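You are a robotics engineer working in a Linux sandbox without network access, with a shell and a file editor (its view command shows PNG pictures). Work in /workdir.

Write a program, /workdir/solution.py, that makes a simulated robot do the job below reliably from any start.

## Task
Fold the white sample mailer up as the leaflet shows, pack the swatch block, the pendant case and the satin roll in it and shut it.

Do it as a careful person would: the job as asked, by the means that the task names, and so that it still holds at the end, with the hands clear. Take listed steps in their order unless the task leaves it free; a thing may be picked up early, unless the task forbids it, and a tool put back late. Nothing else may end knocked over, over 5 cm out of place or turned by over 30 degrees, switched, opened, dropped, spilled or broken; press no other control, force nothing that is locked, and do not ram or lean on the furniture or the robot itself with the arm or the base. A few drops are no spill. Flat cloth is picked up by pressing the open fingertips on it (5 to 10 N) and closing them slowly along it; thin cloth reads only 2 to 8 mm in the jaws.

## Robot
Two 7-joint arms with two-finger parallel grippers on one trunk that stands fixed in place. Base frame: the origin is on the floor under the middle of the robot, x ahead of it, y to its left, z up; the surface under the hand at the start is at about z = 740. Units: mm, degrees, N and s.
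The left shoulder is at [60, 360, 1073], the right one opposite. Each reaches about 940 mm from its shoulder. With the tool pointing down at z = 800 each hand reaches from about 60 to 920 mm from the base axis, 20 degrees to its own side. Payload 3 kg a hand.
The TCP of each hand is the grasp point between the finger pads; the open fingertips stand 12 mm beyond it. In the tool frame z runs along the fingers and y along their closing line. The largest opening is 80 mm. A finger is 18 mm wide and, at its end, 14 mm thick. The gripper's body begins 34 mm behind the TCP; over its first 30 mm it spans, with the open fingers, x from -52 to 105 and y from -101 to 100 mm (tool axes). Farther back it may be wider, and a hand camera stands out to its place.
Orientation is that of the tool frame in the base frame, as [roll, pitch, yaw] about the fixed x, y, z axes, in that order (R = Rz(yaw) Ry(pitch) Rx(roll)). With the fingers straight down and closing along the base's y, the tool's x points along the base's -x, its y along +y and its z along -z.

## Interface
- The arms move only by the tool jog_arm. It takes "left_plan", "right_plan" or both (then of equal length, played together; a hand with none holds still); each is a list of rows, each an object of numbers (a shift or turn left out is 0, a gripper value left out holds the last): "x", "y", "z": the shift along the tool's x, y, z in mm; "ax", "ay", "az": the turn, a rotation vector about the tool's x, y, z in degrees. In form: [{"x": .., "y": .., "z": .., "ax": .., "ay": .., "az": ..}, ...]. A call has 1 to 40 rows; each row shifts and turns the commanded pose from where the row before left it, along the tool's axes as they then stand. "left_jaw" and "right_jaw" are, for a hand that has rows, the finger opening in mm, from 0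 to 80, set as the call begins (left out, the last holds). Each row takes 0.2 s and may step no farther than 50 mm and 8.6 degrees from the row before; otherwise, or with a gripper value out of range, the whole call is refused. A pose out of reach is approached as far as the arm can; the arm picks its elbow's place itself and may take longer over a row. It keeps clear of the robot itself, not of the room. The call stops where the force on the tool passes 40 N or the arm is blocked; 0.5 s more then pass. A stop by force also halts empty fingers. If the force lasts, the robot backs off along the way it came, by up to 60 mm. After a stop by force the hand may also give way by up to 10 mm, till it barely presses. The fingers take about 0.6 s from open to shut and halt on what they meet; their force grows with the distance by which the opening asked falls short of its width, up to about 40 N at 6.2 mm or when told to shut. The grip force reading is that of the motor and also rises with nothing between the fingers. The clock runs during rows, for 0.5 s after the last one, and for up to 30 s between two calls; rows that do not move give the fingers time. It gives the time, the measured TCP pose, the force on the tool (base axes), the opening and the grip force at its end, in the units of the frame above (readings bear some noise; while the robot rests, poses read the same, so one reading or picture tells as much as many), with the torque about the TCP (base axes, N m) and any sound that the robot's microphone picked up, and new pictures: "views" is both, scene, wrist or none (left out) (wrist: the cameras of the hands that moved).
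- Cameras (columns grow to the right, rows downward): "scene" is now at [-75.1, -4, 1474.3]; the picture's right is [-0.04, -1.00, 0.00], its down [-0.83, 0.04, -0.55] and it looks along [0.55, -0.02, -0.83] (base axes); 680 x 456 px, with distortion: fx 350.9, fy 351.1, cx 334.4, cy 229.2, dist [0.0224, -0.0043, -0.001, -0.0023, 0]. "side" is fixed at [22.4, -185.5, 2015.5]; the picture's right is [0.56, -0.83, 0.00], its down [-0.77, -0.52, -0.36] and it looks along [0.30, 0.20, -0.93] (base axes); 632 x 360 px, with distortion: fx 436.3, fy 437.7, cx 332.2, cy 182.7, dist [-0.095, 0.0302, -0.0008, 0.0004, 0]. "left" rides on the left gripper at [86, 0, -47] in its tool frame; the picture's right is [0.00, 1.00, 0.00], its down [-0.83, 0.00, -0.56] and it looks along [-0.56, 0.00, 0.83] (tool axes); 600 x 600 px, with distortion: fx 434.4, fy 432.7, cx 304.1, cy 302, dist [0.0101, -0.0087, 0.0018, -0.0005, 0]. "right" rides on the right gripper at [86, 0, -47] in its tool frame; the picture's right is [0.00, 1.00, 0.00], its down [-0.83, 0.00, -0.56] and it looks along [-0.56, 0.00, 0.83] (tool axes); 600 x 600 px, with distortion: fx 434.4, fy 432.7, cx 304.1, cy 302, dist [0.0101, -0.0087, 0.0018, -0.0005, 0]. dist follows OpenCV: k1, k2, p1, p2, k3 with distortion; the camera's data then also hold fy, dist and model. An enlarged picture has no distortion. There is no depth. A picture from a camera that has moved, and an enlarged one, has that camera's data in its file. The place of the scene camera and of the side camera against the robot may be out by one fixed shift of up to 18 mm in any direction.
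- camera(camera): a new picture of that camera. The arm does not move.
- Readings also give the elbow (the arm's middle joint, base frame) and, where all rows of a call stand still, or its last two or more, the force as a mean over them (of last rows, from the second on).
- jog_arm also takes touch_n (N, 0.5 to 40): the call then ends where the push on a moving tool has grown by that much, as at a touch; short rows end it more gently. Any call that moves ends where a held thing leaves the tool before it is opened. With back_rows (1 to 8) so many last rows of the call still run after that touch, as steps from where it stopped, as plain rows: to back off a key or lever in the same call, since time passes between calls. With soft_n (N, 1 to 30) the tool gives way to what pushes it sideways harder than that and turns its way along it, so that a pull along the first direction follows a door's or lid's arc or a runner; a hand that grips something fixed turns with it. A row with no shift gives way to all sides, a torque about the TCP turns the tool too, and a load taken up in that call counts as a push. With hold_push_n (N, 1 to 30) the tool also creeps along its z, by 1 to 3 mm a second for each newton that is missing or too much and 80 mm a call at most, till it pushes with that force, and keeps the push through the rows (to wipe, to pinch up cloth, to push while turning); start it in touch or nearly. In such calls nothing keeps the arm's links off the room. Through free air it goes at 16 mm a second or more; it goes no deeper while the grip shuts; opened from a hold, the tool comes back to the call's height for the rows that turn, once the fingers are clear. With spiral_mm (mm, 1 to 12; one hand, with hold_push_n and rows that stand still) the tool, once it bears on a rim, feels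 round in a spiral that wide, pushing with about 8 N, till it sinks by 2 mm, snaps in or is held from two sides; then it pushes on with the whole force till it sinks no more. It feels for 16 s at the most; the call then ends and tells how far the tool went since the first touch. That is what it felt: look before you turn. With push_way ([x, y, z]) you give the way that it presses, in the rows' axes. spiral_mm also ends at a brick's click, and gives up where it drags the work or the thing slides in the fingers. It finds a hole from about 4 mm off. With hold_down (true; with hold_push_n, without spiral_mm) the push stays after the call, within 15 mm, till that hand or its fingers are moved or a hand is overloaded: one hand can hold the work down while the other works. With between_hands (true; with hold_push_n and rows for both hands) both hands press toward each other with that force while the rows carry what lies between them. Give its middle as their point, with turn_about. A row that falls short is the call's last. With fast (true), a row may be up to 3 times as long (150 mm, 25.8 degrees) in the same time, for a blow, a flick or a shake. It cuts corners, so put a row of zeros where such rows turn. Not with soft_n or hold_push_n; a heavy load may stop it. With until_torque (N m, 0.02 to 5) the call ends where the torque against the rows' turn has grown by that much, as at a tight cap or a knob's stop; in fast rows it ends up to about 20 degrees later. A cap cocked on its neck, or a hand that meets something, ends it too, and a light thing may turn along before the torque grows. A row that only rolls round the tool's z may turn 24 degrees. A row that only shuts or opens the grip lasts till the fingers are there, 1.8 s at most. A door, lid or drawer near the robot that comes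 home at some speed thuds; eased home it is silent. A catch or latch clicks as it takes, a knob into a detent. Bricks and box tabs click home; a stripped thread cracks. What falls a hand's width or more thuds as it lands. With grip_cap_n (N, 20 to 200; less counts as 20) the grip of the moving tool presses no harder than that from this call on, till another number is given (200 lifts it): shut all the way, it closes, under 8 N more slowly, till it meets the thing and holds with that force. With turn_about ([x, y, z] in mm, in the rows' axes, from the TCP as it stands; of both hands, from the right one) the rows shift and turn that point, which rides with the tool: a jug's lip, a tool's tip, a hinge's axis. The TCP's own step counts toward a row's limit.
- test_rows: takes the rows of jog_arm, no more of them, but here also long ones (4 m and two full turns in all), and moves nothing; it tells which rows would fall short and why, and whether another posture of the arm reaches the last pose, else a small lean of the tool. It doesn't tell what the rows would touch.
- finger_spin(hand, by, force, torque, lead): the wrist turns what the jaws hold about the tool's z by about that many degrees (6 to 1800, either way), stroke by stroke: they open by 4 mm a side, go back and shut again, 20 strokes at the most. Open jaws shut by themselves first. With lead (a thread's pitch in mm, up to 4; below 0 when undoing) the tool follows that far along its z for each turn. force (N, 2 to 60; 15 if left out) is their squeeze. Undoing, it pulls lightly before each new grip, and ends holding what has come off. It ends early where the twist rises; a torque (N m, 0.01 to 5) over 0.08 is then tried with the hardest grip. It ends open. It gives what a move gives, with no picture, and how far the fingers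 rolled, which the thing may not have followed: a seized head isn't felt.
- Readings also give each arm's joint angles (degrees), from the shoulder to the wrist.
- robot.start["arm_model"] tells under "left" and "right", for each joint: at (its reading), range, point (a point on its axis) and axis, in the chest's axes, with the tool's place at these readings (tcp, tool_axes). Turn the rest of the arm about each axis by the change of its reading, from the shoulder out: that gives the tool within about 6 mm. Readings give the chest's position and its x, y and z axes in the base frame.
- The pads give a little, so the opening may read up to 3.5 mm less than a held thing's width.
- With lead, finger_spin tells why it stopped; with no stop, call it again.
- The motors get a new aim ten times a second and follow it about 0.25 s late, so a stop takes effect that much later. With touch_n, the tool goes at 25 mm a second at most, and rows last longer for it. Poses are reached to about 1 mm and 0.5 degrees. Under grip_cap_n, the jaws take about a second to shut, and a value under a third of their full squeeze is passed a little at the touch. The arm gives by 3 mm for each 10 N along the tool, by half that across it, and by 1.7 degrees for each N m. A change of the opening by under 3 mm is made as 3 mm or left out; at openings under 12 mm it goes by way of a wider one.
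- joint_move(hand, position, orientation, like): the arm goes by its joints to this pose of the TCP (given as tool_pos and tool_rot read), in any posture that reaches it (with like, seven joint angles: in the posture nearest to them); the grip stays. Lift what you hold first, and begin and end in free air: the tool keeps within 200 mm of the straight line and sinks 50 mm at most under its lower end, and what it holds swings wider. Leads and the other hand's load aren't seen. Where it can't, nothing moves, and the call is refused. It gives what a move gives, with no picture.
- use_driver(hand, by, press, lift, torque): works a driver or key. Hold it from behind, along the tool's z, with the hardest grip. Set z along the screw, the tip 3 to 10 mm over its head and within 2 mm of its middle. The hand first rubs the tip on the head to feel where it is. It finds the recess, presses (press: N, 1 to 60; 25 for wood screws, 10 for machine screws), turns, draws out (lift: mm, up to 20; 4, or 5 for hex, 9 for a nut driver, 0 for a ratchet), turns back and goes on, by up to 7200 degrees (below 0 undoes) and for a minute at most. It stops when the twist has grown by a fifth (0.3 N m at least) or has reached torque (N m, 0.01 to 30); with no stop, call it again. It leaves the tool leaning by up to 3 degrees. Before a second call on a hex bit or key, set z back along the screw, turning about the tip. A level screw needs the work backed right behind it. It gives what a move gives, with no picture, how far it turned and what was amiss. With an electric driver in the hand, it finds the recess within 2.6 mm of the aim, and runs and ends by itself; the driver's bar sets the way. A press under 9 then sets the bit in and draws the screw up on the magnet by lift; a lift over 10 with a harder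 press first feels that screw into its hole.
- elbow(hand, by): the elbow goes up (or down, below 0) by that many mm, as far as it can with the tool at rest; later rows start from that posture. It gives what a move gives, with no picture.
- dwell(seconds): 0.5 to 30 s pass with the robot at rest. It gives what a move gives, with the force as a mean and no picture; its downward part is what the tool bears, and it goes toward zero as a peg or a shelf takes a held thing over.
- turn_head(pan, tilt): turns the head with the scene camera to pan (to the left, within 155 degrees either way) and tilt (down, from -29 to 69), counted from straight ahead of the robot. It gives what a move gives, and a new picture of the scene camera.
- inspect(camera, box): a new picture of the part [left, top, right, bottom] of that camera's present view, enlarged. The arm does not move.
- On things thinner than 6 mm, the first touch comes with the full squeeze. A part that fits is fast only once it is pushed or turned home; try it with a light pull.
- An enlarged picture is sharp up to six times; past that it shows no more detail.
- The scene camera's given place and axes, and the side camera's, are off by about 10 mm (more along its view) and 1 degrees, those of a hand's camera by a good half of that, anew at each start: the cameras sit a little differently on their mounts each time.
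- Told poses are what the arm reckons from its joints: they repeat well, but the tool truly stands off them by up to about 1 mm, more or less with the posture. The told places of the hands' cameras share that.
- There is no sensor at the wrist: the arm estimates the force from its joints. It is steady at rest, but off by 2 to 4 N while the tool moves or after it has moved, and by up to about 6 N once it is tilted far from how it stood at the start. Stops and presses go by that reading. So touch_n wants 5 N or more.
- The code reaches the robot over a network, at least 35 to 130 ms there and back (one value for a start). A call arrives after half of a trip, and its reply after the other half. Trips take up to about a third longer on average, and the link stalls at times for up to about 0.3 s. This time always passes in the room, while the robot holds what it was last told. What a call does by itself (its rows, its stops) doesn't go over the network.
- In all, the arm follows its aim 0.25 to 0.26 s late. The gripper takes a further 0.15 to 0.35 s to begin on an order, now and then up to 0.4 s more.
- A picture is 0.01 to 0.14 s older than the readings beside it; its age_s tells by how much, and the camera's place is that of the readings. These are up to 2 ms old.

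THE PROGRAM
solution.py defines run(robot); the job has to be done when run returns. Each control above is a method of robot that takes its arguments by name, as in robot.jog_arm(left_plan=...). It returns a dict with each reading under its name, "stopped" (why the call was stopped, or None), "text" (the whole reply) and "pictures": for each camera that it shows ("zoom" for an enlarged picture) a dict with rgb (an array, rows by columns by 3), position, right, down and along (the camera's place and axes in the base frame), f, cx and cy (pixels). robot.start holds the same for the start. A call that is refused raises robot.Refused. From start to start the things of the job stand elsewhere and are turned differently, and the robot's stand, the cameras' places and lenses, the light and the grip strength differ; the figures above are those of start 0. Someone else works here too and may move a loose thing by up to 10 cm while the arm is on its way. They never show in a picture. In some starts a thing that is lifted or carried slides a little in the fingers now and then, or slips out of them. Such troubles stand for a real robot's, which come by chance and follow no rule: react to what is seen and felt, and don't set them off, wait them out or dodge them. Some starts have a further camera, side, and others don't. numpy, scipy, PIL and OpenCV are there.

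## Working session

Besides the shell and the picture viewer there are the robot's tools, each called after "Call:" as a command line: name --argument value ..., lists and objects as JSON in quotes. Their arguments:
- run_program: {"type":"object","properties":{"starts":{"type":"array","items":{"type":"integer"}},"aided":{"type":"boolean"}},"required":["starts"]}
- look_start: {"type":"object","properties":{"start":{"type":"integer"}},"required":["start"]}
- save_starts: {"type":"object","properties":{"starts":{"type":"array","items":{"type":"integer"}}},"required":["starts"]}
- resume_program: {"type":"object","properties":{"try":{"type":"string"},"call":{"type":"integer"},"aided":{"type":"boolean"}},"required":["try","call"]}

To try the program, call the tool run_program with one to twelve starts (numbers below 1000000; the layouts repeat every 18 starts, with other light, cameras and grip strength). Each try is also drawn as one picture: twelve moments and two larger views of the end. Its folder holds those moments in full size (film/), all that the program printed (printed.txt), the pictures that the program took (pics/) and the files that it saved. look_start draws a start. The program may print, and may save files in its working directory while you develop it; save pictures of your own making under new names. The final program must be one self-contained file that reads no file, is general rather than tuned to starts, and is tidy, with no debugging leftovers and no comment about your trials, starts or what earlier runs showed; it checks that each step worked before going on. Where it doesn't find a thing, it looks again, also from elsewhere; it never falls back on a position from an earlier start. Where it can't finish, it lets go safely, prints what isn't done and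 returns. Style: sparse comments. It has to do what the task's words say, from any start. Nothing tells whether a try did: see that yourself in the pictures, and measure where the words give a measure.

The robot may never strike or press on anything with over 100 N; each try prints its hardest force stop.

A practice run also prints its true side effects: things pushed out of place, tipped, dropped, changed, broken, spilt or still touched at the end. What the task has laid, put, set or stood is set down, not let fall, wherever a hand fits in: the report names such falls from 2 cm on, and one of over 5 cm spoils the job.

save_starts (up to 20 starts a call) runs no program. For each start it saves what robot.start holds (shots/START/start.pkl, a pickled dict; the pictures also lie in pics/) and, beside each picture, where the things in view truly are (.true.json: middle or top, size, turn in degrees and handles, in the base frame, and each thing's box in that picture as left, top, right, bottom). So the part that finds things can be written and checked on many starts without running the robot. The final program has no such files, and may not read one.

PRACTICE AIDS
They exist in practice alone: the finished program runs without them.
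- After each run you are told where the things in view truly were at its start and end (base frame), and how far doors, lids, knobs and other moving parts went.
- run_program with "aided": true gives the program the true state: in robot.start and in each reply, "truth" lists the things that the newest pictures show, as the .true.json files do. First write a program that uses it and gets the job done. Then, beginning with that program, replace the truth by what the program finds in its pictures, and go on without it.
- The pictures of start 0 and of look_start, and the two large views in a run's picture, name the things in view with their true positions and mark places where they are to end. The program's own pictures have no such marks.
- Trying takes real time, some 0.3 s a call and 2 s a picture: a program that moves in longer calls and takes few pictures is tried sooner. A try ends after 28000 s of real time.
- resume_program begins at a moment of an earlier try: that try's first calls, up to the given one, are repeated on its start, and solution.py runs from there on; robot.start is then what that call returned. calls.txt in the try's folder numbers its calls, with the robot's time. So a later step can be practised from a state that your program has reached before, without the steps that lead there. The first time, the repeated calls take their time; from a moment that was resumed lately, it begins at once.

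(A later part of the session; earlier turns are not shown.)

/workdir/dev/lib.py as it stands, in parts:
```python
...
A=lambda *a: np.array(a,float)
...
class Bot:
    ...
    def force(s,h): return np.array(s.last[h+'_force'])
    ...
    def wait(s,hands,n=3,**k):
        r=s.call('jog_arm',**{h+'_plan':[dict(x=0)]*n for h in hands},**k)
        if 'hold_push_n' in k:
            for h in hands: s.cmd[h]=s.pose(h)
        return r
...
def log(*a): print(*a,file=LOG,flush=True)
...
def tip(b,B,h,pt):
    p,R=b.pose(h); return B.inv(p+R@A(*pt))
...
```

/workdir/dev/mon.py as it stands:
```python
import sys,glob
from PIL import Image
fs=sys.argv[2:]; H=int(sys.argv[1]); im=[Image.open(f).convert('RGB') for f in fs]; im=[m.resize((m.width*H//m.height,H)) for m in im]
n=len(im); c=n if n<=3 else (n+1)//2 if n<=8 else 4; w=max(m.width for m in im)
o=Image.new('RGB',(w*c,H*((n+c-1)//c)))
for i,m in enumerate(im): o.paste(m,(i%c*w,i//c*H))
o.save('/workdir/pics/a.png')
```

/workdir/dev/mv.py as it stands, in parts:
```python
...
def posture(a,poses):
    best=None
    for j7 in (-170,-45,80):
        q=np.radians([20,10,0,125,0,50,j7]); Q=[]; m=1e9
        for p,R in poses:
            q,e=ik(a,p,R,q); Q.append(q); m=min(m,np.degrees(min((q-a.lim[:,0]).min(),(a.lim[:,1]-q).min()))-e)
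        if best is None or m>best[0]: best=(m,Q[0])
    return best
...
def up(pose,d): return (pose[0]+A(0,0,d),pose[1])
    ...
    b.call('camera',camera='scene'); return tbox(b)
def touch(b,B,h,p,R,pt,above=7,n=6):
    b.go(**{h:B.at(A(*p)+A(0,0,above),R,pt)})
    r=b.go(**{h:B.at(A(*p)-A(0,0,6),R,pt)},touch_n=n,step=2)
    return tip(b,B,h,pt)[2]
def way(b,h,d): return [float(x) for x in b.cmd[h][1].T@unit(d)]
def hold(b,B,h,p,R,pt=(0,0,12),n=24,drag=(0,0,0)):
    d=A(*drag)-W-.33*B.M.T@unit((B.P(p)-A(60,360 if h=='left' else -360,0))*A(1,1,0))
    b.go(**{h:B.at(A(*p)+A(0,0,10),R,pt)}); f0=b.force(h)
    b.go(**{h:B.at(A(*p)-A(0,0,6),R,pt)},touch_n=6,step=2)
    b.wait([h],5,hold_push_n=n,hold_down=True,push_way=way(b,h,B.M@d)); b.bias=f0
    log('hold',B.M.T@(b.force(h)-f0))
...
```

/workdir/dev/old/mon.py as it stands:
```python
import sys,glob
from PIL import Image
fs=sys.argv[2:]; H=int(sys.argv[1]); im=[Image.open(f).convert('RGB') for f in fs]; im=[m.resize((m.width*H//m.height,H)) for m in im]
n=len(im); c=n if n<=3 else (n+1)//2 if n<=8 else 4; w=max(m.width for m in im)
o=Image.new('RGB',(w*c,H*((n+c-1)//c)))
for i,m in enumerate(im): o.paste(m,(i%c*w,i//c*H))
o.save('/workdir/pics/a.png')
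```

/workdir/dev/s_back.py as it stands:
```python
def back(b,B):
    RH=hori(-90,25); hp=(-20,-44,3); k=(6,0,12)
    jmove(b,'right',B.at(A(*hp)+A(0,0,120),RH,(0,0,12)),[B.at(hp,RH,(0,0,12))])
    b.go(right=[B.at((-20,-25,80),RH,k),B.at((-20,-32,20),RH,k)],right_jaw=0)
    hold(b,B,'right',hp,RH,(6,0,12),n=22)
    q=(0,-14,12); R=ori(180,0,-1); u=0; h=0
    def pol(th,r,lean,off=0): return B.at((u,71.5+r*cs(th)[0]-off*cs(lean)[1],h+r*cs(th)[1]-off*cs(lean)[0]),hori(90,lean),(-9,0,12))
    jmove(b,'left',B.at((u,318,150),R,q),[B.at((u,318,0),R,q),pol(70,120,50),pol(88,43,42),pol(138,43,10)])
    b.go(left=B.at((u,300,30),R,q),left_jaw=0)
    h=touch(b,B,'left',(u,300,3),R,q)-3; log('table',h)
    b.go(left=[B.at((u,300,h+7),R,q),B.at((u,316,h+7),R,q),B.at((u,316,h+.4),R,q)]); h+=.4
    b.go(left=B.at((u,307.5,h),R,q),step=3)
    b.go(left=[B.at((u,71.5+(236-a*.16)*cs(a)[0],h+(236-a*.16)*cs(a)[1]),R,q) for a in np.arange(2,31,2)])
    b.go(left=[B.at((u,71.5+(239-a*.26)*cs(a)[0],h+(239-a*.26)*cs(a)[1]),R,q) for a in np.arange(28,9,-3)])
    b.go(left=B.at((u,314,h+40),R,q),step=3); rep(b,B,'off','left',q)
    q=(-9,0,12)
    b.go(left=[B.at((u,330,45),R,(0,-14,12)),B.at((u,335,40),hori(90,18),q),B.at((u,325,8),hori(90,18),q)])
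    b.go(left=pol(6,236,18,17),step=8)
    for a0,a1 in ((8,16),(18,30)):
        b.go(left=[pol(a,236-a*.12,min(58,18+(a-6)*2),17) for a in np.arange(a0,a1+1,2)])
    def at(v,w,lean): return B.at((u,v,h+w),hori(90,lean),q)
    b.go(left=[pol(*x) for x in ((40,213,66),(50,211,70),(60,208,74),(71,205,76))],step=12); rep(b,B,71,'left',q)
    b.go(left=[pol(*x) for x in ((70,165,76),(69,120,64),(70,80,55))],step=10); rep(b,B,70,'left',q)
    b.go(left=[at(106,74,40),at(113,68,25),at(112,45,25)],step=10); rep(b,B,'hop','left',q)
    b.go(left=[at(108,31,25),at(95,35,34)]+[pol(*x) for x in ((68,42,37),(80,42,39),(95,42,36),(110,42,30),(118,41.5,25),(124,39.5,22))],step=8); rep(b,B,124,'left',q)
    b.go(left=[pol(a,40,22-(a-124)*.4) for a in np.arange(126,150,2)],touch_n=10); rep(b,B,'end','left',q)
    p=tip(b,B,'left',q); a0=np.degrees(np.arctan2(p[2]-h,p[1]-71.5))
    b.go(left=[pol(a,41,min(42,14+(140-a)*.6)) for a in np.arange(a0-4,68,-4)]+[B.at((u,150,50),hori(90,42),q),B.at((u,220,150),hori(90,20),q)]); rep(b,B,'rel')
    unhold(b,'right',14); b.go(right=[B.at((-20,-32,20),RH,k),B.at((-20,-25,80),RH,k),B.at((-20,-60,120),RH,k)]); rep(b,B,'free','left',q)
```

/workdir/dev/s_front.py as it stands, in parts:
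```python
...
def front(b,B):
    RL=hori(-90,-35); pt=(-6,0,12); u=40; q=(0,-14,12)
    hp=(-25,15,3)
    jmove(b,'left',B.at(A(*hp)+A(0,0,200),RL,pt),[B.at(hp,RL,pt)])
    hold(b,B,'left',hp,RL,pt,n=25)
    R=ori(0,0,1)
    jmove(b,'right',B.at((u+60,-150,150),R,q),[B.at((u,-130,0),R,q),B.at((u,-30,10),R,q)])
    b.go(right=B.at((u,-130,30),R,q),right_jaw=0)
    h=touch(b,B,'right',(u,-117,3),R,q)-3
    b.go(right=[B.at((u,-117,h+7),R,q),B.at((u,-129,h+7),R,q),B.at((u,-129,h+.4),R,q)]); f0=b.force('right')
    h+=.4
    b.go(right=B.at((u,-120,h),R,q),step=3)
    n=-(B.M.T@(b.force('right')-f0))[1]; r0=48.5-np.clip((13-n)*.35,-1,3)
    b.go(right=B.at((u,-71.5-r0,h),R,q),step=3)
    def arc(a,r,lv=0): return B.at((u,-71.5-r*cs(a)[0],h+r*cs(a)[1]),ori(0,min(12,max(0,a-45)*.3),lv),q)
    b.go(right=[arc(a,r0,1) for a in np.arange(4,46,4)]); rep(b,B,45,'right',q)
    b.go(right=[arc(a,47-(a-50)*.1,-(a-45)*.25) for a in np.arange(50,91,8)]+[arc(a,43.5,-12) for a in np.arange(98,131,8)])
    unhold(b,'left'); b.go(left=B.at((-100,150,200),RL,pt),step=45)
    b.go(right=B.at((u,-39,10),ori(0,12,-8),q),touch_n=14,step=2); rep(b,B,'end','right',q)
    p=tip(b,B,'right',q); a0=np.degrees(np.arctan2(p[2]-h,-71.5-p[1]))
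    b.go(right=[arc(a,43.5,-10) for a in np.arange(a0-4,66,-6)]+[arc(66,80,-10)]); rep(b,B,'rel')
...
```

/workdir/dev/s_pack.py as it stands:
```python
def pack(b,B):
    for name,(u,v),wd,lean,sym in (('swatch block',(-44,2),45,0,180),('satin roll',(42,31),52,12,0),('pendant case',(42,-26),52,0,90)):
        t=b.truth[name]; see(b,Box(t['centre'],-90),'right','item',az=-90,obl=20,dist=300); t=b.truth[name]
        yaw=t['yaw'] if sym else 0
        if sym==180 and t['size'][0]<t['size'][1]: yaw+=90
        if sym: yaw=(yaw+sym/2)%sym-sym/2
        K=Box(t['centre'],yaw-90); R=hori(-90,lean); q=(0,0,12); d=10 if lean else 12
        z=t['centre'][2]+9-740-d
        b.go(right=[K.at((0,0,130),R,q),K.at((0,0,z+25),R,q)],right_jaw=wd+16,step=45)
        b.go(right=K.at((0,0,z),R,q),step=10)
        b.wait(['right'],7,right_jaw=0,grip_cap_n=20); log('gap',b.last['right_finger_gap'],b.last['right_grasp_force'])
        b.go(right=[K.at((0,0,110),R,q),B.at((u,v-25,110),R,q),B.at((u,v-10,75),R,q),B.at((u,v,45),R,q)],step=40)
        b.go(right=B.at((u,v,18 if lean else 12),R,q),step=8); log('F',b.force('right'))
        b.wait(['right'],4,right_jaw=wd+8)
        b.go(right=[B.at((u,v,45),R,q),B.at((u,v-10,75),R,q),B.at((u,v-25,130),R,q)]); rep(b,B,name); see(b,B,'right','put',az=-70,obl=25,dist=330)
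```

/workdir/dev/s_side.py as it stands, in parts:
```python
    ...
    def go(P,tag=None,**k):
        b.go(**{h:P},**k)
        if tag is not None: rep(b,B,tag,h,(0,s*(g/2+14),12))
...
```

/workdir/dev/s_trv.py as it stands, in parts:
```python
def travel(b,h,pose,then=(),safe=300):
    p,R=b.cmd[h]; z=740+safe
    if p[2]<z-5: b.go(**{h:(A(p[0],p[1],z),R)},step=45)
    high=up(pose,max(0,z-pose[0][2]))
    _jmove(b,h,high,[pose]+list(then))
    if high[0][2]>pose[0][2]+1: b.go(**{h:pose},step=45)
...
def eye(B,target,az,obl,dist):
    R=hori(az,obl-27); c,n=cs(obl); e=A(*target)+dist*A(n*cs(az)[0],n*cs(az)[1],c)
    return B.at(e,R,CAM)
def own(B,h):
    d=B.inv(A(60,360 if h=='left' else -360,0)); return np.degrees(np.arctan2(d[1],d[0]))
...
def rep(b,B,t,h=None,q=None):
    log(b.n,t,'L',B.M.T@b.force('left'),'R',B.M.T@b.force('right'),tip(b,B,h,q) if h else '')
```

Call:
resume_program --try "061_start11" --call 15 --aided true

```text
start 11: the program ran to its end; ended at 58 s after 35 calls; force stops 0; side effects: sample mailer is still touched; sample mailer front is still touched; picture: runs/067_start11/film.png
truly, at the start (base frame, mm): white sample mailer middle [411.0, 187.0, 741.0], turned -75.0 degrees; swatch block middle [536.0, -131.0, 758.0], turned -83.0 degrees; white sample mailer inside top [415.0, 188.0, 743.0], turned -75.0 degrees; pendant case middle [451.0, -137.0, 758.0], turned -90.0 degrees; satin roll middle [366.0, -144.0, 758.0], turned -86.0 degrees; white sample mailer back wall middle [506.0, 212.0, 741.0], turned to -0.0 degrees (shut 90.0, open 0.0); white sample mailer lid middle [599.0, 236.0, 741.0], turned to 0.0 degrees (shut 90.0, open 0.0); white sample mailer left back ear middle [470.0, 344.0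, 741.0], turned to 0.0 degrees (shut 90.0, open 0.0); white sample mailer left outer wall middle [377.0, 318.0, 741.0], turned to 0.0 degrees (shut 90.0, open 0.0); white sample mailer right back ear middle [539.0, 79.0, 741.0], turned to 0.0 degrees (shut 90.0, open 0.0); white sample mailer right outer wall middle [445.0, 57.0, 741.0], turned to 0.0 degrees (shut 90.0, open 0.0); white sample mailer front wall middle [316.0, 163.0, 741.0], turned to 0.0 degrees (shut 90.0, open 0.0); sample board middle [451.0, -137.0, 744.0], turned -86.0 degrees; white sample mailer left wall top middle [369.0, 347.0, 741.0], turned to 0.0 degrees (shut 90.0, open 0.0); white sample mailer left lid wing middle [573.0, 350.0, 741.0], turned to 0.0 degrees (shut 90.0, open 0.0); white sample mailer right lid wing middle [631.0, 124.0, 741.0], turned to 0.0 degrees (shut 90.0, open 0.0)
truly, at the end (base frame, mm): white sample mailer middle [412.0, 188.0, 741.0], turned -75.0 degrees; swatch block middle [536.0, -131.0, 758.0], turned -83.0 degrees; white sample mailer inside top [415.0, 189.0, 743.0], turned -75.0 degrees; pendant case middle [451.0, -137.0, 758.0], turned -90.0 degrees; satin roll middle [366.0, -144.0, 758.0], turned -86.0 degrees; white sample mailer front wall middle [324.0, 164.0, 760.0], turned to 43.4 degrees (shut 90.0, open 0.0); white sample mailer back wall middle [506.0, 213.0, 741.0], turned to 0.0 degrees (shut 90.0, open 0.0); white sample mailer right front ear middle [360.0, 32.0, 759.0], turned to 0.0 degrees (shut 90.0, open 0.0); white sample mailer left outer wall middle [377.0, 318.0, 741.0], turned to 0.0 degrees (shut 90.0, open 0.0); white sample mailer left back ear middle [470.0, 345.0, 742.0], turned to 0.0 degrees (shut 90.0, open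 0.0); white sample mailer left wall top middle [369.0, 347.0, 742.0], turned to -0.0 degrees (shut 90.0, open 0.0); white sample mailer left front ear middle [290.0, 297.0, 759.0], turned to 0.0 degrees (shut 90.0, open 0.0); white sample mailer right outer wall middle [446.0, 57.0, 741.0], turned to 0.0 degrees (shut 90.0, open 0.0); white sample mailer left inner wall middle [362.0, 375.0, 742.0], turned to -0.0 degrees (shut 90.0, open 0.0); white sample mailer right wall top middle [454.0, 28.0, 742.0], turned to -0.0 degrees (shut 90.0, open 0.0); white sample mailer lid middle [600.0, 238.0, 742.0], turned to -0.0 degrees (shut 90.0, open 0.0)
truly, parts that move: white sample mailer back wall turns from 90 (shut) to 0 (open) degrees: -0 at the start, -0 to -0 on the way, 0 at the end; white sample mailer lid turns from 90 (shut) to 0 (open) degrees: 0 at the start, 0 to 0 on the way, -0 at the end; white sample mailer left back ear turns from 90 (shut) to 0 (open) degrees: 0 at the start, 0 to 0 on the way, 0 at the end; white sample mailer left outer wall turns from 90 (shut) to 0 (open) degrees: 0 at the start, 0 to 0 on the way, 0 at the end; white sample mailer right back ear turns from 90 (shut) to 0 (open) degrees: 0 at the start, 0 to 0 on the way, 0 at the end; white sample mailer right outer wall turns from 90 (shut) to 0 (open) degrees: 0 at the start, 0 to 0 on the way, 0 at the end; white sample mailer front wall turns from 90 (shut) to 0 (open) degrees: 0 at the start, 0 to 43.4 on the way, 43.4 at the end; white sample mailer left wall top turns from 90 (shut) to 0 (open) degrees: 0 at the start, 0 to 0 on the way, -0 at the end
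```

```bash
cd /workdir; dev/lg
```

```text
== runs/067_start11 50 58.3 s camera
hold [ 0.4  3.  25.3]
2 [  39.8 -123.3    0.9] L [ 0.5  5.1 24.4] R [ 1.  -6.6  0.1] [411.0, 187.0, 741.0] 0.0
3 [  39.8 -123.2    0.9] L [ 0.6  5.2 24.3] R [ 1.1 -9.7  0.9] [411.0, 187.0, 741.0] 0.0
4 [  39.7 -123.1    0.8] L [ 0.4  5.5 24. ] R [  1.1 -12.2   1.4] [411.0, 187.0, 741.0] 0.0
5 [  39.5 -122.8    0.6] L [ 0.3  5.9 23.8] R [  1.2 -13.8   1.7] [411.0, 188.0, 741.0] 0.0
4 [  40.  -122.6    2.1] L [ 0.3  5.9 24.2] R [ -0.4 -10.7  -2.3] [411.0, 188.0, 741.0] 1.7
8 [  40.  -122.1    5.2] L [ 0.4  6.1 24. ] R [ -1.6 -11.5  -2.7] [411.0, 188.0, 741.0] 5.1
12 [  40.  -121.5    8.3] L [ 0.3  6.2 24.1] R [  0.8 -10.4  -3.5] [411.0, 188.0, 741.0] 8.3
16 [  40.3 -121.3   10.4] L [ 0.2  6.4 27.7] R [  1.3 -10.2  -3.5] [411.0, 188.0, 741.0] 10.9
24 [  40.3 -119.4   16.9] L [ 0.3  6.4 26.4] R [  2.  -12.6  -3.2] [411.0, 188.0, 741.0] 18.1
32 [  40.3 -116.8   23.4] L [ 0.3  6.6 26.6] R [  0.8 -14.4  -1.5] [412.0, 188.0, 741.0] 26.0
40 [  40.3 -111.8   30.9] L [ 0.3  6.8 26.4] R [  3.4 -12.8   1. ] [412.0, 188.0, 741.0] 35.3
48 [  40.3 -107.4   36.8] L [ 0.1  7.  26.1] R [  4.5 -15.6   3.6] [412.0, 188.0, 741.0] 43.4
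```

```bash
cd /workdir/dev; python3 - <<'E'
s=open('s_front.py').read()
s=s.replace("hold(b,B,'left',hp,RL,pt,n=25)","hold(b,B,'left',hp,RL,pt,n=25,drag=(0,-.3,0))")
s=s.replace("    n=-(B.M.T@(b.force('right')-f0))[1]; r0=48.5-np.clip((13-n)*.35,-1,3)\n","    e=tip(b,B,'right',q)[1]; log('edge',e); r0=-71.5-e-4\n")
open('s_front.py','w').write(s)
s=open('s_back.py').read()
s=s.replace("hold(b,B,'right',hp,RH,(6,0,12),n=22)","hold(b,B,'right',hp,RH,(6,0,12),n=22,drag=(0,.2,0))")
s=s.replace("    b.go(left=B.at((u,307.5,h),R,q),step=3)\n","    b.go(left=B.at((u,307.5,h),R,q),step=3); rep(b,B,'edge','left',q)\n")
open('s_back.py','w').write(s)
E
./mk.sh s_front.py s_back.py s_side.py s_pack.py s_lid.py s_trv.py s_all.py
```

```text
(no output)
```

Call:
run_program --starts '[11,17]' --aided true

```text
start 11: the program ran to its end; ended at 414 s after 218 calls; force stops 1, the hardest at 43 N; side effects: sample mailer right front ear is still touched; sample mailer left inner is still touched; sample mailer front is still touched; picture: runs/068_start11/film.png
truly, at the start (base frame, mm): white sample mailer middle [411.0, 187.0, 741.0], turned -75.0 degrees; swatch block middle [536.0, -131.0, 758.0], turned -83.0 degrees; white sample mailer inside top [415.0, 188.0, 743.0], turned -75.0 degrees; pendant case middle [451.0, -137.0, 758.0], turned -90.0 degrees; satin roll middle [366.0, -144.0, 758.0], turned -86.0 degrees; white sample mailer back wall middle [506.0, 212.0, 741.0], turned to -0.0 degrees (shut 90.0, open 0.0); white sample mailer lid middle [599.0, 236.0, 741.0], turned to 0.0 degrees (shut 90.0, open 0.0); white sample mailer left back ear middle [470.0, 344.0, 741.0], turned to 0.0 degrees (shut 90.0, open 0.0); white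 sample mailer left outer wall middle [377.0, 318.0, 741.0], turned to 0.0 degrees (shut 90.0, open 0.0); white sample mailer right back ear middle [539.0, 79.0, 741.0], turned to 0.0 degrees (shut 90.0, open 0.0); white sample mailer right outer wall middle [445.0, 57.0, 741.0], turned to 0.0 degrees (shut 90.0, open 0.0); white sample mailer front wall middle [316.0, 163.0, 741.0], turned to 0.0 degrees (shut 90.0, open 0.0); sample board middle [451.0, -137.0, 744.0], turned -86.0 degrees; white sample mailer left wall top middle [369.0, 347.0, 741.0], turned to 0.0 degrees (shut 90.0, open 0.0); white sample mailer left lid wing middle [573.0, 350.0, 741.0], turned to 0.0 degrees (shut 90.0, open 0.0); white sample mailer right lid wing middle [631.0, 124.0, 741.0], turned to 0.0 degrees (shut 90.0, open 0.0)
truly, at the end (base frame, mm): white sample mailer middle [463.0, 219.0, 741.0], turned -91.0 degrees; swatch block middle [536.0, -130.0, 758.0], turned -83.0 degrees; white sample mailer inside top [467.0, 219.0, 743.0], turned -91.0 degrees; pendant case middle [451.0, -137.0, 758.0], turned -90.0 degrees; satin roll middle [366.0, -144.0, 758.0], turned -86.0 degrees; white sample mailer left wall top middle [466.0, 323.0, 795.0], turned to 85.4 degrees (shut 90.0, open 0.0); white sample mailer right front ear middle [421.0, 116.0, 766.0], turned to 90.9 degrees (shut 90.0, open 0.0); white sample mailer left inner wall middle [465.0, 294.0, 791.0], turned to 12.4 degrees (shut 90.0, open 0.0); white sample mailer left outer wall middle [466.0, 327.0, 768.0], turned to 90.5 degrees (shut 90.0, open 0.0); white sample mailer left back ear middle [511.0, 306.0, 768.0], turned to 121.5 degrees (shut 90.0, open 0.0); white sample mailer left front ear middle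 [427.0, 324.0, 766.0], turned to 90.7 degrees (shut 90.0, open 0.0); white sample mailer right outer wall middle [460.0, 84.0, 742.0], turned to 0.4 degrees (shut 90.0, open 0.0); white sample mailer right wall top middle [459.0, 54.0, 742.0], turned to 0.6 degrees (shut 90.0, open 0.0); white sample mailer right back ear middle [501.0, 112.0, 768.0], turned to 87.6 degrees (shut 90.0, open 0.0); white sample mailer right inner wall middle [458.0, 25.0, 742.0], turned to -0.0 degrees (shut 90.0, open 0.0); white sample mailer front wall middle [392.0, 221.0, 768.0], turned to 90.9 degrees (shut 90.0, open 0.0)
truly, parts that move: white sample mailer back wall turns from 90 (shut) to 0 (open) degrees: -0 at the start, -0 to 134.6 on the way, 64.6 at the end; white sample mailer lid turns from 90 (shut) to 0 (open) degrees: 0 at the start, -33.3 to 24.6 on the way, -15.7 at the end; white sample mailer left back ear turns from 90 (shut) to 0 (open) degrees: 0 at the start, -0.9 to 171.5 on the way, 121.5 at the end; white sample mailer left outer wall turns from 90 (shut) to 0 (open) degrees: 0 at the start, 0 to 91.3 on the way, 90.5 at the end; white sample mailer right back ear turns from 90 (shut) to 0 (open) degrees: 0 at the start, -0.9 to 170.5 on the way, 87.6 at the end; white sample mailer right outer wall turns from 90 (shut) to 0 (open) degrees: 0 at the start, -0.1 to 1.3 on the way, 0.4 at the end; white sample mailer front wall turns from 90 (shut) to 0 (open) degrees: 0 at the start, 0 to 136 on the way, 90.9 at the end; white sample mailer left wall top turns from 90 (shut) to 0 (open) degrees: 0 at the start, 0 to 85.4 on the way, 85.4 at the end

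start 17: the program crashed; ended at 8 s after 6 calls; force stops 0; side effects: none; picture: runs/068_start17/film.png
truly, at the start (base frame, mm): white sample mailer middle [546.0, 253.0, 741.0], turned -38.0 degrees; swatch block middle [504.0, -56.0, 758.0], turned -5.0 degrees; white sample mailer inside top [548.0, 256.0, 743.0], turned -38.0 degrees; pendant case middle [492.0, -140.0, 758.0], turned -12.0 degrees; satin roll middle [479.0, -225.0, 758.0], turned -8.0 degrees; white sample mailer back wall middle [607.0, 330.0, 741.0], turned to -0.0 degrees (shut 90.0, open 0.0); sample board middle [492.0, -140.0, 744.0], turned -8.0 degrees; white sample mailer lid middle [666.0, 406.0, 741.0], turned to 0.0 degrees (shut 90.0, open 0.0); white sample mailer left back ear middle [498.0, 414.0, 741.0], turned to 0.0 degrees (shut 90.0, open 0.0); white sample mailer left lid wing middle [577.0, 480.0, 741.0], turned to 0.0 degrees (shut 90.0, open 0.0); white sample mailer left outer wall middle [440.0, 336.0, 741.0], turned to 0.0 degrees (shut 90.0, open 0.0); mailing box lid middle [864.0, -320.0, 900.0], turned to 25.6 degrees (shut 0.0, open 125.0); white sample mailer left wall top middle [416.0, 355.0, 741.0], turned to 0.0 degrees (shut 90.0, open 0.0); white sample mailer tuck flap middle [724.0, 478.0, 741.0], turned to 0.0 degrees (shut 90.0, open 0.0); white sample mailer right lid wing middle [760.0, 336.0, 741.0], turned to 0.0 degrees (shut 90.0, open 0.0); white sample mailer left inner wall middle [393.0, 373.0, 741.0], turned to 0.0 degrees (shut 90.0, open 0.0)
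truly, at the end (base frame, mm): white sample mailer middle [546.0, 253.0, 741.0], turned -38.0 degrees; swatch block middle [504.0, -56.0, 758.0], turned -5.0 degrees; white sample mailer inside top [548.0, 256.0, 743.0], turned -38.0 degrees; pendant case middle [492.0, -140.0, 758.0], turned -12.0 degrees; satin roll middle [479.0, -225.0, 758.0], turned -8.0 degrees; white sample mailer front wall middle [485.0, 176.0, 741.0], turned to 0.0 degrees (shut 90.0, open 0.0); white sample mailer back wall middle [607.0, 330.0, 741.0], turned to -0.0 degrees (shut 90.0, open 0.0); white sample mailer left outer wall middle [440.0, 336.0, 741.0], turned to 0.0 degrees (shut 90.0, open 0.0); white sample mailer right outer wall middle [652.0, 169.0, 741.0], turned to 0.0 degrees (shut 90.0, open 0.0); white sample mailer left front ear middle [378.0, 262.0, 741.0], turned to -0.0 degrees (shut 90.0, open 0.0); white sample mailer right front ear middle [593.0, 92.0, 741.0], turned to -0.0 degrees (shut 90.0, open 0.0); white sample mailer left wall top middle [416.0, 355.0, 741.0], turned to 0.0 degrees (shut 90.0, open 0.0); white sample mailer right wall top middle [675.0, 151.0, 741.0], turned to 0.0 degrees (shut 90.0, open 0.0); white sample mailer left back ear middle [498.0, 414.0, 741.0], turned to 0.0 degrees (shut 90.0, open 0.0); white sample mailer right back ear middle [713.0, 244.0, 741.0], turned to 0.0 degrees (shut 90.0, open 0.0); white sample mailer left inner wall middle [393.0, 373.0, 741.0], turned to 0.0 degrees (shut 90.0, open 0.0)
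truly, parts that move: white sample mailer back wall turns from 90 (shut) to 0 (open) degrees: -0 at the start, -0 to -0 on the way, -0 at the end; white sample mailer lid turns from 90 (shut) to 0 (open) degrees: 0 at the start, 0 to 0 on the way, 0 at the end; white sample mailer left back ear turns from 90 (shut) to 0 (open) degrees: 0 at the start, 0 to 0 on the way, 0 at the end; white sample mailer left lid wing turns from 90 (shut) to 0 (open) degrees: 0 at the start, 0 to 0 on the way, 0 at the end; white sample mailer left outer wall turns from 90 (shut) to 0 (open) degrees: 0 at the start, 0 to 0 on the way, 0 at the end; mailing box lid turns from 0 (shut) to 125 (open) degrees: 25.6 at the start, 25.6 to 25.6 on the way, 25.6 at the end; white sample mailer left wall top turns from 90 (shut) to 0 (open) degrees: 0 at the start, 0 to 0 on the way, 0 at the end; white sample mailer tuck flap turns from 90 (shut) to 0 (open) degrees: 0 at the start, 0 to 0 on the way, 0 at the end
Traceback (most recent call last):
  File "solution.py", line 478, in run
    try: main(robot)
         ~~~~^^^^^^^
  File "solution.py", line 450, in main
    B=see(b,B,'right','cal',(0,80,0),obl=25); see(b,B,'right','cal',(0,80,0),az=own(B,'right')+70,obl=25); park(b,'right')
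                                              ~~~^^^^^^^^^^^^^^^^^^^^^^^^^^^^^^^^^^^^^^^^^^^^^^^^^^^^^^^^
  File "solution.py", line 435, in see
    travel(b,h,eye(B,target,own(B,h) if az is None else az,obl,dist))
    ~~~~~~^^^^^^^^^^^^^^^^^^^^^^^^^^^^^^^^^^^^^^^^^^^^^^^^^^^^^^^^^^^
  File "solution.py", line 420, in travel
    _jmove(b,h,high,[pose]+list(then))
    ~~~~~~^^^^^^^^^^^^^^^^^^^^^^^^^^^^
  File "solution.py", line 146, in jmove
    r=b.call('joint_move',hand=h,position=[float(x) for x in pose[0]],orientation=[float(x) for x in Rot.from_matrix(pose[1]).as_euler('xyz',degrees=True)],like=[float(x) for x in np.degrees(q)])
  File "solution.py", line 30, in call
    return s.note(getattr(s.r,name)(**k))
                  ~~~~~~~~~~~~~~~~~^^^^^
Refused: it found no way there; nothing moved
```

```bash
cd /workdir; dev/lg 2 'SEE|HALT|stopped|SHORT|jmove|SOUND|left tool|edge' | grep -v 'SEE cal'
```

```text
== runs/068_start11 218 414.0 s camera
edge -123.419701572814
39 SEE front | F=78 | m [-0.9 15.8] 1 0
53 SEE carried | F=78 | m [ 0.3 -1. ] 0 0
67 edge L [1.  8.3 0.8] R [-0.3 -4.3 21.8] [ -0.3 310.3   0.6]
87 SEE back | B=67 F=77 | m [0. 0.] -1 0
101 SEE carried | B=60 F=78 | m [-0. -2.] 0 0
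111 SEE braced | B=60 F=78 | m [0. 0.] 0 0
128 SEE lears | B=57 F=70 | m [0. 0.] 0 0
147 SEE double | B=89 F=88 Lbe=103 Lfe=102 lid=-31 | m [ 1. -0.] 0 0
164 SEE rears | B=90 F=88 Lbe=104 Lfe=103 lid=-33 | m [-1.  1.] 0 0
200 SEE rside | B=65 F=91 lid=-16 | m [0. 0.] 0 0
  stopped: 217 stopped in row 2 (left hand): the force on the tool passed its limit at 43 N (the readings are from 
HALT F=91 Lbe=122 Li=12 Lt=85 [463.0, 219.0, 741.0] -91.0
== runs/068_start17 5 8.1 s camera
```

```bash
cd /workdir; sed -n '/SEE lears/,$p' runs/068_start11/log.txt; python3 dev/mon.py 400 $(ls runs/068_start11/pics/*.png | tail -8 | head -6); ls runs/068_start11/pics/*.png | tail -8
```

```text
128 SEE lears | B=57 F=70 | m [0. 0.] 0 0
133 touch L [-0.6  1.5 -0.3] R [-0.  -0.5 20.5] [-106.2   11.7   68.8]
134 drag L [-1.6 -1.1  7.8] R [-0.3 -0.1 20.2] [-105.9   -3.9   61.9]
135 73 L [-2.2 -6.7 22.5] R [-0.7  0.6 19.5] [-104.9   -3.7   59.2]
136 66 L [-2.1 -6.6 22.6] R [-0.6  0.5 19.6] [-103.5   -2.4   57.7]
137 59 L [-2.7 -5.2 20.1] R [-0.2  0.2 19.9] [-100.7   -2.5   56.4]
138 52 L [-2.9 -5.9 22.7] R [-0.4  0.4 20. ] [-99.7  -1.4  54.9]
139 45 L [-3.2 -4.1 21.4] R [-0.3  0.4 19.8] [-97.9  -0.7  53.1]
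140 38 L [-4.  -3.1 22.1] R [-0.3  0.4 19.8] [-96.   -0.   51.4]
141 hold L [-3.9 -2.9 22. ] R [-0.2  0.2 19.8] [-95.6  -0.1  51.3]
147 SEE double | B=89 F=88 Lbe=103 Lfe=102 lid=-31 | m [ 1. -0.] 0 0
152 ear L [-0.3 -2.6 21.9] R [ 1.4 -1.9 -1.5] [134.4  24.7  30.9]
153 ear L [ 0.1 -2.2 21.7] R [ 1.5 -0.5 -0.8] [80.9 19.6 28.6]
154 ear L [-0.4 -2.9 22.5] R [ 1.5 -3.2 -1.2] [55.7 54.5 28.6]
155 rel L [-0.4 -2.  21.5] R [ 2.1 -1.2 -2. ] 
157 ear L [ 0.9 -2.5 22.5] R [ 2.8 -3.2 -1.7] [141.4 -41.8  32.4]
158 ear L [ 0.4 -2.2 22. ] R [ 0.9  0.7 -1. ] [ 91.  -21.1  32.7]
159 ear L [ 0.4 -2.3 22.1] R [ 1.8 -0.4 -1.4] [ 54.4 -53.2  32.9]
160 rel L [ 0.2 -2.4 22.7] R [ 1.3 -1.6 -1.6] 
164 SEE rears | B=90 F=88 Lbe=104 Lfe=103 lid=-33 Rbe=88 Rfe=88 | m [-1.  1.] 0 0
table 8.068904150422554
172 pre L [ 1.1 -0.1 21.8] R [ 1.3  0.5 -1.9] [216.6   0.9   8.2]
173 lift L [ 1.3  0.6 20.8] R [ 1.5 -0.8 -1.3] [204.    0.   45.8]
174 low L [ 1.   0.4 21.2] R [ 1.5 -0.2 -0.6] [226.5   0.6   8.3]
175 38 L [ 0.8  1.1 20.2] R [ 1.1 -0.6 -1.1] [188.2  -0.1  70.3]
176 76 L [ 1.6  0.9 20.3] R [ 3.  -0.7 -1.1] [133.    0.1 106.1]
177 100 L [ 0.2 -0.6 22.1] R [ 0.3 -0.  -1.9] [ 90.9   1.  107.3]
178 150 L [ 1.2 -0.2 22. ] R [-0.6 -1.1 -1. ] [65.3  1.  86.8]
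179 182 L [ 1.2  0.6 20.8] R [-0.2 -2.1  0.2] [58.8  1.1 60.4]
184 near L [ 1.1  0.3 21.2] R [ 0.8 -1.  -0.6] 
185 pinch L [ 0.6  0.1 21.3] R [-0.6 -0.5 -0.7] [80.1  1.2 20.3]
gap 10.1 0.0
186 press L [-0.1  0.9 22.6] R [10.4 -9.7 24.4] [100.6   0.8   3.3]
None None
187 press L [-0.3  0.9 22.4] R [10.4 -9.7 24.4] [100.5   0.9   3.3]
None None
196 undouble L [ 0.1  1.8 -0.5] R [ 4.4 -2.1 16.1] 
200 SEE rside | B=65 F=91 Lbe=88 Lfe=88 lid=-16 Rbe=88 Rfe=91 | m [0. 0.] 0 0
table 0.5418502013737907
208 pre L [-10.    3.6   1. ] R [ 3.5 -2.7 18.7] [-218.7    8.6    1. ]
209 lift L [-7.1  4.1  1.4] R [ 3.4 -2.3 16.4] [-205.1    9.2   40.1]
210 low L [-0.1  3.  -0.1] R [ 3.8 -2.7 17.6] [-226.5    7.9    1.3]
211 38 L [-3.4  1.2 -2.3] R [ 3.7 -2.4 16.9] [-188.3    8.6   62. ]
212 76 L [-1.7  0.5 -1.6] R [ 4.2 -3.  18. ] [-132.5    8.7   98.4]
213 100 L [-2.8 -0.2  0.7] R [ 4.1 -3.2 18.7] [-90.1   8.7 100. ]
214 150 L [-4.8  0.   1.9] R [ 4.  -2.7 18.6] [-65.4   9.4  79.9]
215 182 L [-1.6 -4.5 14.9] R [ 3.9 -2.8 18.3] [-57.9   9.3  58.3]
  stopped: 217 stopped in row 2 (left hand): the force on the tool passed its limit at 43 N (the readings are from 
HALT F=91 Lbe=122 Lfe=91 Li=12 Lo=90 Lt=85 Rbe=88 Rfe=91 [463.0, 219.0, 741.0] -91.0
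runs/068_start11/pics/111_left.png
runs/068_start11/pics/127_left.png
runs/068_start11/pics/139_left.png
runs/068_start11/pics/159_left.png
runs/068_start11/pics/180_right.png
runs/068_start11/pics/199_right.png
runs/068_start11/pics/238_left.png
runs/068_start11/pics/257_scene.png
```

View /workdir/pics/a.png

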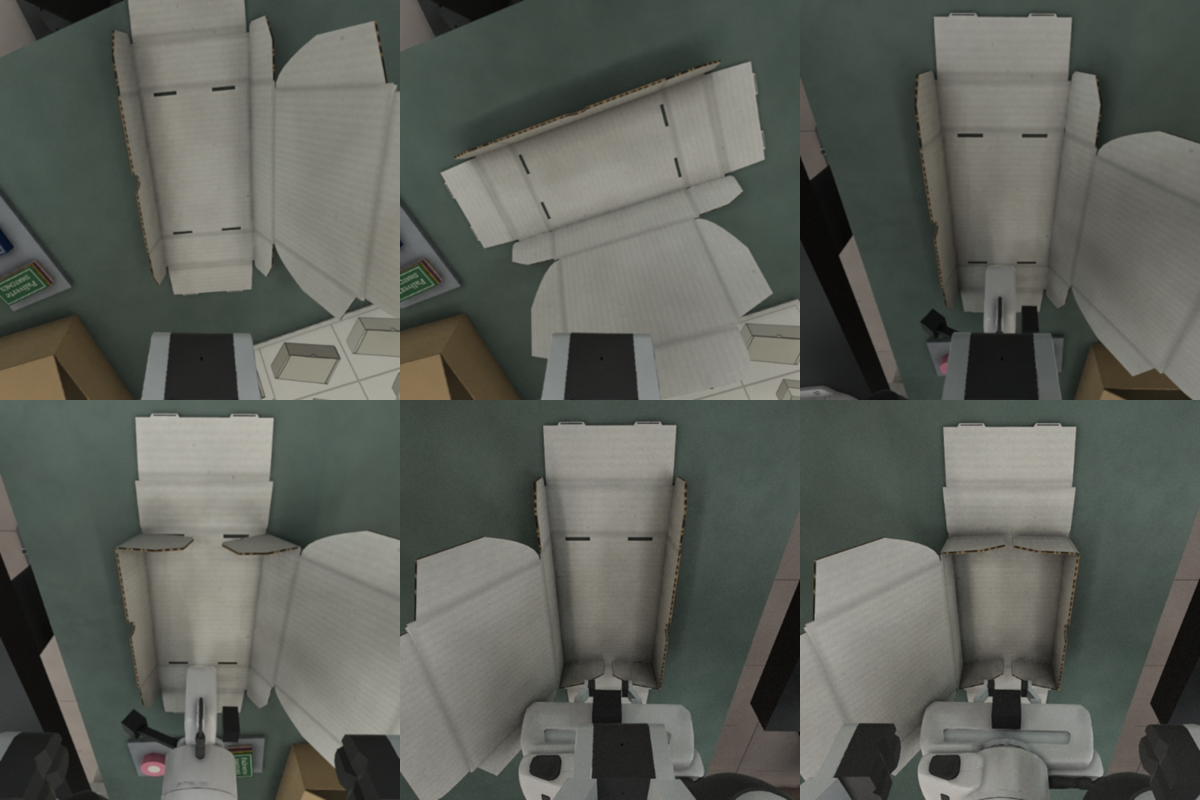

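```bash
cd /workdir/dev; python3 - <<'E'
s=open('mv.py').read()
a=s.index("def touch("); z=s.index("def way(")
s=s[:a]+'''def feel(b,B,h,p,R,pt,d=-W,most=4):
    for k in range(1,most+1):
        goal=A(*p)+d*3*k; b.go(**{h:B.at(goal,R,pt)},step=3); t=tip(b,B,h,pt)
        if (goal-t)@d>1.6: break
    log('  feel',h,k,t-A(*p),B.M.T@b.force(h))
    return t
def touch(b,B,h,p,R,pt,above=7,n=6):
    b.go(**{h:B.at(A(*p)+A(0,0,above),R,pt)})
    return feel(b,B,h,p,R,pt)[2]
'''+s[z:]
s=s.replace("    b.go(**{h:B.at(A(*p)-A(0,0,6),R,pt)},touch_n=6,step=2)\n    b.wait([h],5,hold","    b.go(**{h:B.at(A(*p)+A(0,0,2),R,pt)},step=4)\n    b.wait([h],7,hold")
open('mv.py','w').write(s)
s=open('s_trv.py').read()
s=s.replace("    travel(b,h,eye(B,target,own(B,h) if az is None else az,obl,dist))\n","""    az=own(B,h) if az is None else az
    for t,o,d in ((0,0,1),(0,10,1),(.3,10,.95),(.5,15,.9),(1,20,.85)):
        e=eye(B,target,az+t*((own(B,h)-az+180)%360-180),obl+o,dist*d)
        if posture(b.arm[h],[e,up(e,max(0,1040-e[0][2]))])[0]>4: break
        log('  eye unreachable',t,o,d)
    travel(b,h,e)
""")
open('s_trv.py','w').write(s)
E
./mk.sh s_front.py s_back.py s_side.py s_pack.py s_lid.py s_trv.py s_all.py
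```

```text
(no output)
```

Call:
run_program --starts '[11,17]' --aided true

```text
start 11: the program ran to its end; ended at 341 s after 170 calls; force stops 1, the hardest at 40 N; side effects: sample mailer left front ear is still touched; sample mailer left back ear is still touched; sample mailer lid is still touched; picture: runs/069_start11/film.png
truly, at the start (base frame, mm): white sample mailer middle [411.0, 187.0, 741.0], turned -75.0 degrees; swatch block middle [536.0, -131.0, 758.0], turned -83.0 degrees; white sample mailer inside top [415.0, 188.0, 743.0], turned -75.0 degrees; pendant case middle [451.0, -137.0, 758.0], turned -90.0 degrees; satin roll middle [366.0, -144.0, 758.0], turned -86.0 degrees; white sample mailer back wall middle [506.0, 212.0, 741.0], turned to -0.0 degrees (shut 90.0, open 0.0); white sample mailer lid middle [599.0, 236.0, 741.0], turned to 0.0 degrees (shut 90.0, open 0.0); white sample mailer left back ear middle [470.0, 344.0, 741.0], turned to 0.0 degrees (shut 90.0, open 0.0); white sample mailer left outer wall middle [377.0, 318.0, 741.0], turned to 0.0 degrees (shut 90.0, open 0.0); white sample mailer right back ear middle [539.0, 79.0, 741.0], turned to 0.0 degrees (shut 90.0, open 0.0); white sample mailer right outer wall middle [445.0, 57.0, 741.0], turned to 0.0 degrees (shut 90.0, open 0.0); white sample mailer front wall middle [316.0, 163.0, 741.0], turned to 0.0 degrees (shut 90.0, open 0.0); sample board middle [451.0, -137.0, 744.0], turned -86.0 degrees; white sample mailer left wall top middle [369.0, 347.0, 741.0], turned to 0.0 degrees (shut 90.0, open 0.0); white sample mailer left lid wing middle [573.0, 350.0, 741.0], turned to 0.0 degrees (shut 90.0, open 0.0); white sample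 mailer right lid wing middle [631.0, 124.0, 741.0], turned to 0.0 degrees (shut 90.0, open 0.0)
truly, at the end (base frame, mm): white sample mailer middle [459.0, 219.0, 741.0], turned -90.0 degrees; swatch block middle [536.0, -131.0, 758.0], turned -83.0 degrees; white sample mailer inside top [463.0, 219.0, 743.0], turned -90.0 degrees; pendant case middle [451.0, -137.0, 758.0], turned -90.0 degrees; satin roll middle [366.0, -144.0, 758.0], turned -86.0 degrees; white sample mailer left front ear middle [418.0, 319.0, 769.0], turned to 100.0 degrees (shut 90.0, open 0.0); white sample mailer left back ear middle [502.0, 317.0, 769.0], turned to 103.1 degrees (shut 90.0, open 0.0); white sample mailer left outer wall middle [460.0, 354.0, 742.0], turned to 0.1 degrees (shut 90.0, open 0.0); white sample mailer right inner wall middle [458.0, 25.0, 742.0], turned to -0.0 degrees (shut 90.0, open 0.0); sample board middle [451.0, -137.0, 744.0], turned -86.0 degrees; white sample mailer left wall top middle [460.0, 384.0, 742.0], turned to -0.0 degrees (shut 90.0, open 0.0); white sample mailer right wall top middle [459.0, 54.0, 742.0], turned to 0.6 degrees (shut 90.0, open 0.0); white sample mailer left inner wall middle [460.0, 414.0, 742.0], turned to -0.0 degrees (shut 90.0, open 0.0); white sample mailer front wall middle [386.0, 220.0, 768.0], turned to 85.6 degrees (shut 90.0, open 0.0); white sample mailer left lid wing middle [569.0, 335.0, 859.0], turned to 0.0 degrees (shut 90.0, open 0.0); white sample mailer back wall middle [533.0, 219.0, 768.0], turned to 85.3 degrees (shut 90.0, open 0.0)
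truly, parts that move: white sample mailer back wall turns from 90 (shut) to 0 (open) degrees: -0 at the start, -0 to 131.6 on the way, 85.3 at the end; white sample mailer lid turns from 90 (shut) to 0 (open) degrees: 0 at the start, -32 to 24.7 on the way, -32 at the end; white sample mailer left back ear turns from 90 (shut) to 0 (open) degrees: 0 at the start, -1.4 to 171.5 on the way, 103.1 at the end; white sample mailer left outer wall turns from 90 (shut) to 0 (open) degrees: 0 at the start, 0 to 0.1 on the way, 0.1 at the end; white sample mailer right back ear turns from 90 (shut) to 0 (open) degrees: 0 at the start, -1.4 to 171.3 on the way, 87.9 at the end; white sample mailer right outer wall turns from 90 (shut) to 0 (open) degrees: 0 at the start, -0.1 to 1.3 on the way, -0 at the end; white sample mailer front wall turns from 90 (shut) to 0 (open) degrees: 0 at the start, 0 to 136.1 on the way, 85.6 at the end; white sample mailer left wall top turns from 90 (shut) to 0 (open) degrees: 0 at the start, 0 to 0 on the way, -0 at the end

start 17: the program ran to its end; ended at 388 s after 216 calls; force stops 1, the hardest at 48 N; side effects: sample mailer right front ear is still touched; sample mailer left inner is still touched; sample mailer front is still touched; picture: runs/069_start17/film.png
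truly, at the start (base frame, mm): white sample mailer middle [546.0, 253.0, 741.0], turned -38.0 degrees; swatch block middle [504.0, -56.0, 758.0], turned -5.0 degrees; white sample mailer inside top [548.0, 256.0, 743.0], turned -38.0 degrees; pendant case middle [492.0, -140.0, 758.0], turned -12.0 degrees; satin roll middle [479.0, -225.0, 758.0], turned -8.0 degrees; white sample mailer back wall middle [607.0, 330.0, 741.0], turned to -0.0 degrees (shut 90.0, open 0.0); sample board middle [492.0, -140.0, 744.0], turned -8.0 degrees; white sample mailer lid middle [666.0, 406.0, 741.0], turned to 0.0 degrees (shut 90.0, open 0.0); white sample mailer left back ear middle [498.0, 414.0, 741.0], turned to 0.0 degrees (shut 90.0, open 0.0); white sample mailer left lid wing middle [577.0, 480.0, 741.0], turned to 0.0 degrees (shut 90.0, open 0.0); white sample mailer left outer wall middle [440.0, 336.0, 741.0], turned to 0.0 degrees (shut 90.0, open 0.0); mailing box lid middle [864.0, -320.0, 900.0], turned to 25.6 degrees (shut 0.0, open 125.0); white sample mailer left wall top middle [416.0, 355.0, 741.0], turned to 0.0 degrees (shut 90.0, open 0.0); white sample mailer tuck flap middle [724.0, 478.0, 741.0], turned to 0.0 degrees (shut 90.0, open 0.0); white sample mailer right lid wing middle [760.0, 336.0, 741.0], turned to 0.0 degrees (shut 90.0, open 0.0); white sample mailer left inner wall middle [393.0, 373.0, 741.0], turned to 0.0 degrees (shut 90.0, open 0.0)
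truly, at the end (base frame, mm): white sample mailer middle [554.0, 294.0, 741.0], turned -91.0 degrees; swatch block middle [506.0, -40.0, 758.0], turned -5.0 degrees; white sample mailer inside top [558.0, 294.0, 743.0], turned -91.0 degrees; pendant case middle [495.0, -124.0, 758.0], turned -11.0 degrees; satin roll middle [484.0, -208.0, 758.0], turned -7.0 degrees; white sample mailer left wall top middle [555.0, 399.0, 796.0], turned to 65.0 degrees (shut 90.0, open 0.0); white sample mailer right front ear middle [514.0, 190.0, 766.0], turned to 90.4 degrees (shut 90.0, open 0.0); white sample mailer left inner wall middle [555.0, 370.0, 796.0], turned to 27.4 degrees (shut 90.0, open 0.0); white sample mailer left outer wall middle [555.0, 402.0, 768.0], turned to 90.3 degrees (shut 90.0, open 0.0); white sample mailer left back ear middle [603.0, 383.0, 771.0], turned to 119.3 degrees (shut 90.0, open 0.0); white sample mailer left front ear middle [516.0, 400.0, 766.0], turned to 89.8 degrees (shut 90.0, open 0.0); white sample mailer right outer wall middle [552.0, 159.0, 742.0], turned to 0.1 degrees (shut 90.0, open 0.0); white sample mailer right wall top middle [552.0, 129.0, 742.0], turned to 0.6 degrees (shut 90.0, open 0.0); white sample mailer right back ear middle [597.0, 188.0, 772.0], turned to 88.7 degrees (shut 90.0, open 0.0); white sample mailer right inner wall middle [551.0, 100.0, 742.0], turned to -0.0 degrees (shut 90.0, open 0.0); white sample mailer front wall middle [483.0, 295.0, 768.0], turned to 91.8 degrees (shut 90.0, open 0.0)
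truly, parts that move: white sample mailer back wall turns from 90 (shut) to 0 (open) degrees: -0 at the start, -0 to 134.2 on the way, 64.3 at the end; white sample mailer lid turns from 90 (shut) to 0 (open) degrees: 0 at the start, -35.6 to 23 on the way, -18.8 at the end; white sample mailer left back ear turns from 90 (shut) to 0 (open) degrees: 0 at the start, -0.5 to 171 on the way, 119.3 at the end; white sample mailer left lid wing turns from 90 (shut) to 0 (open) degrees: 0 at the start, 0 to 0.2 on the way, 0.1 at the end; white sample mailer left outer wall turns from 90 (shut) to 0 (open) degrees: 0 at the start, 0 to 90.7 on the way, 90.3 at the end; mailing box lid turns from 0 (shut) to 125 (open) degrees: 25.6 at the start, 25.6 to 25.6 on the way, 25.6 at the end; white sample mailer left wall top turns from 90 (shut) to 0 (open) degrees: 0 at the start, 0 to 65 on the way, 65 at the end; white sample mailer tuck flap turns from 90 (shut) to 0 (open) degrees: 0 at the start, -1.3 to 4.4 on the way, -1.1 at the end
```

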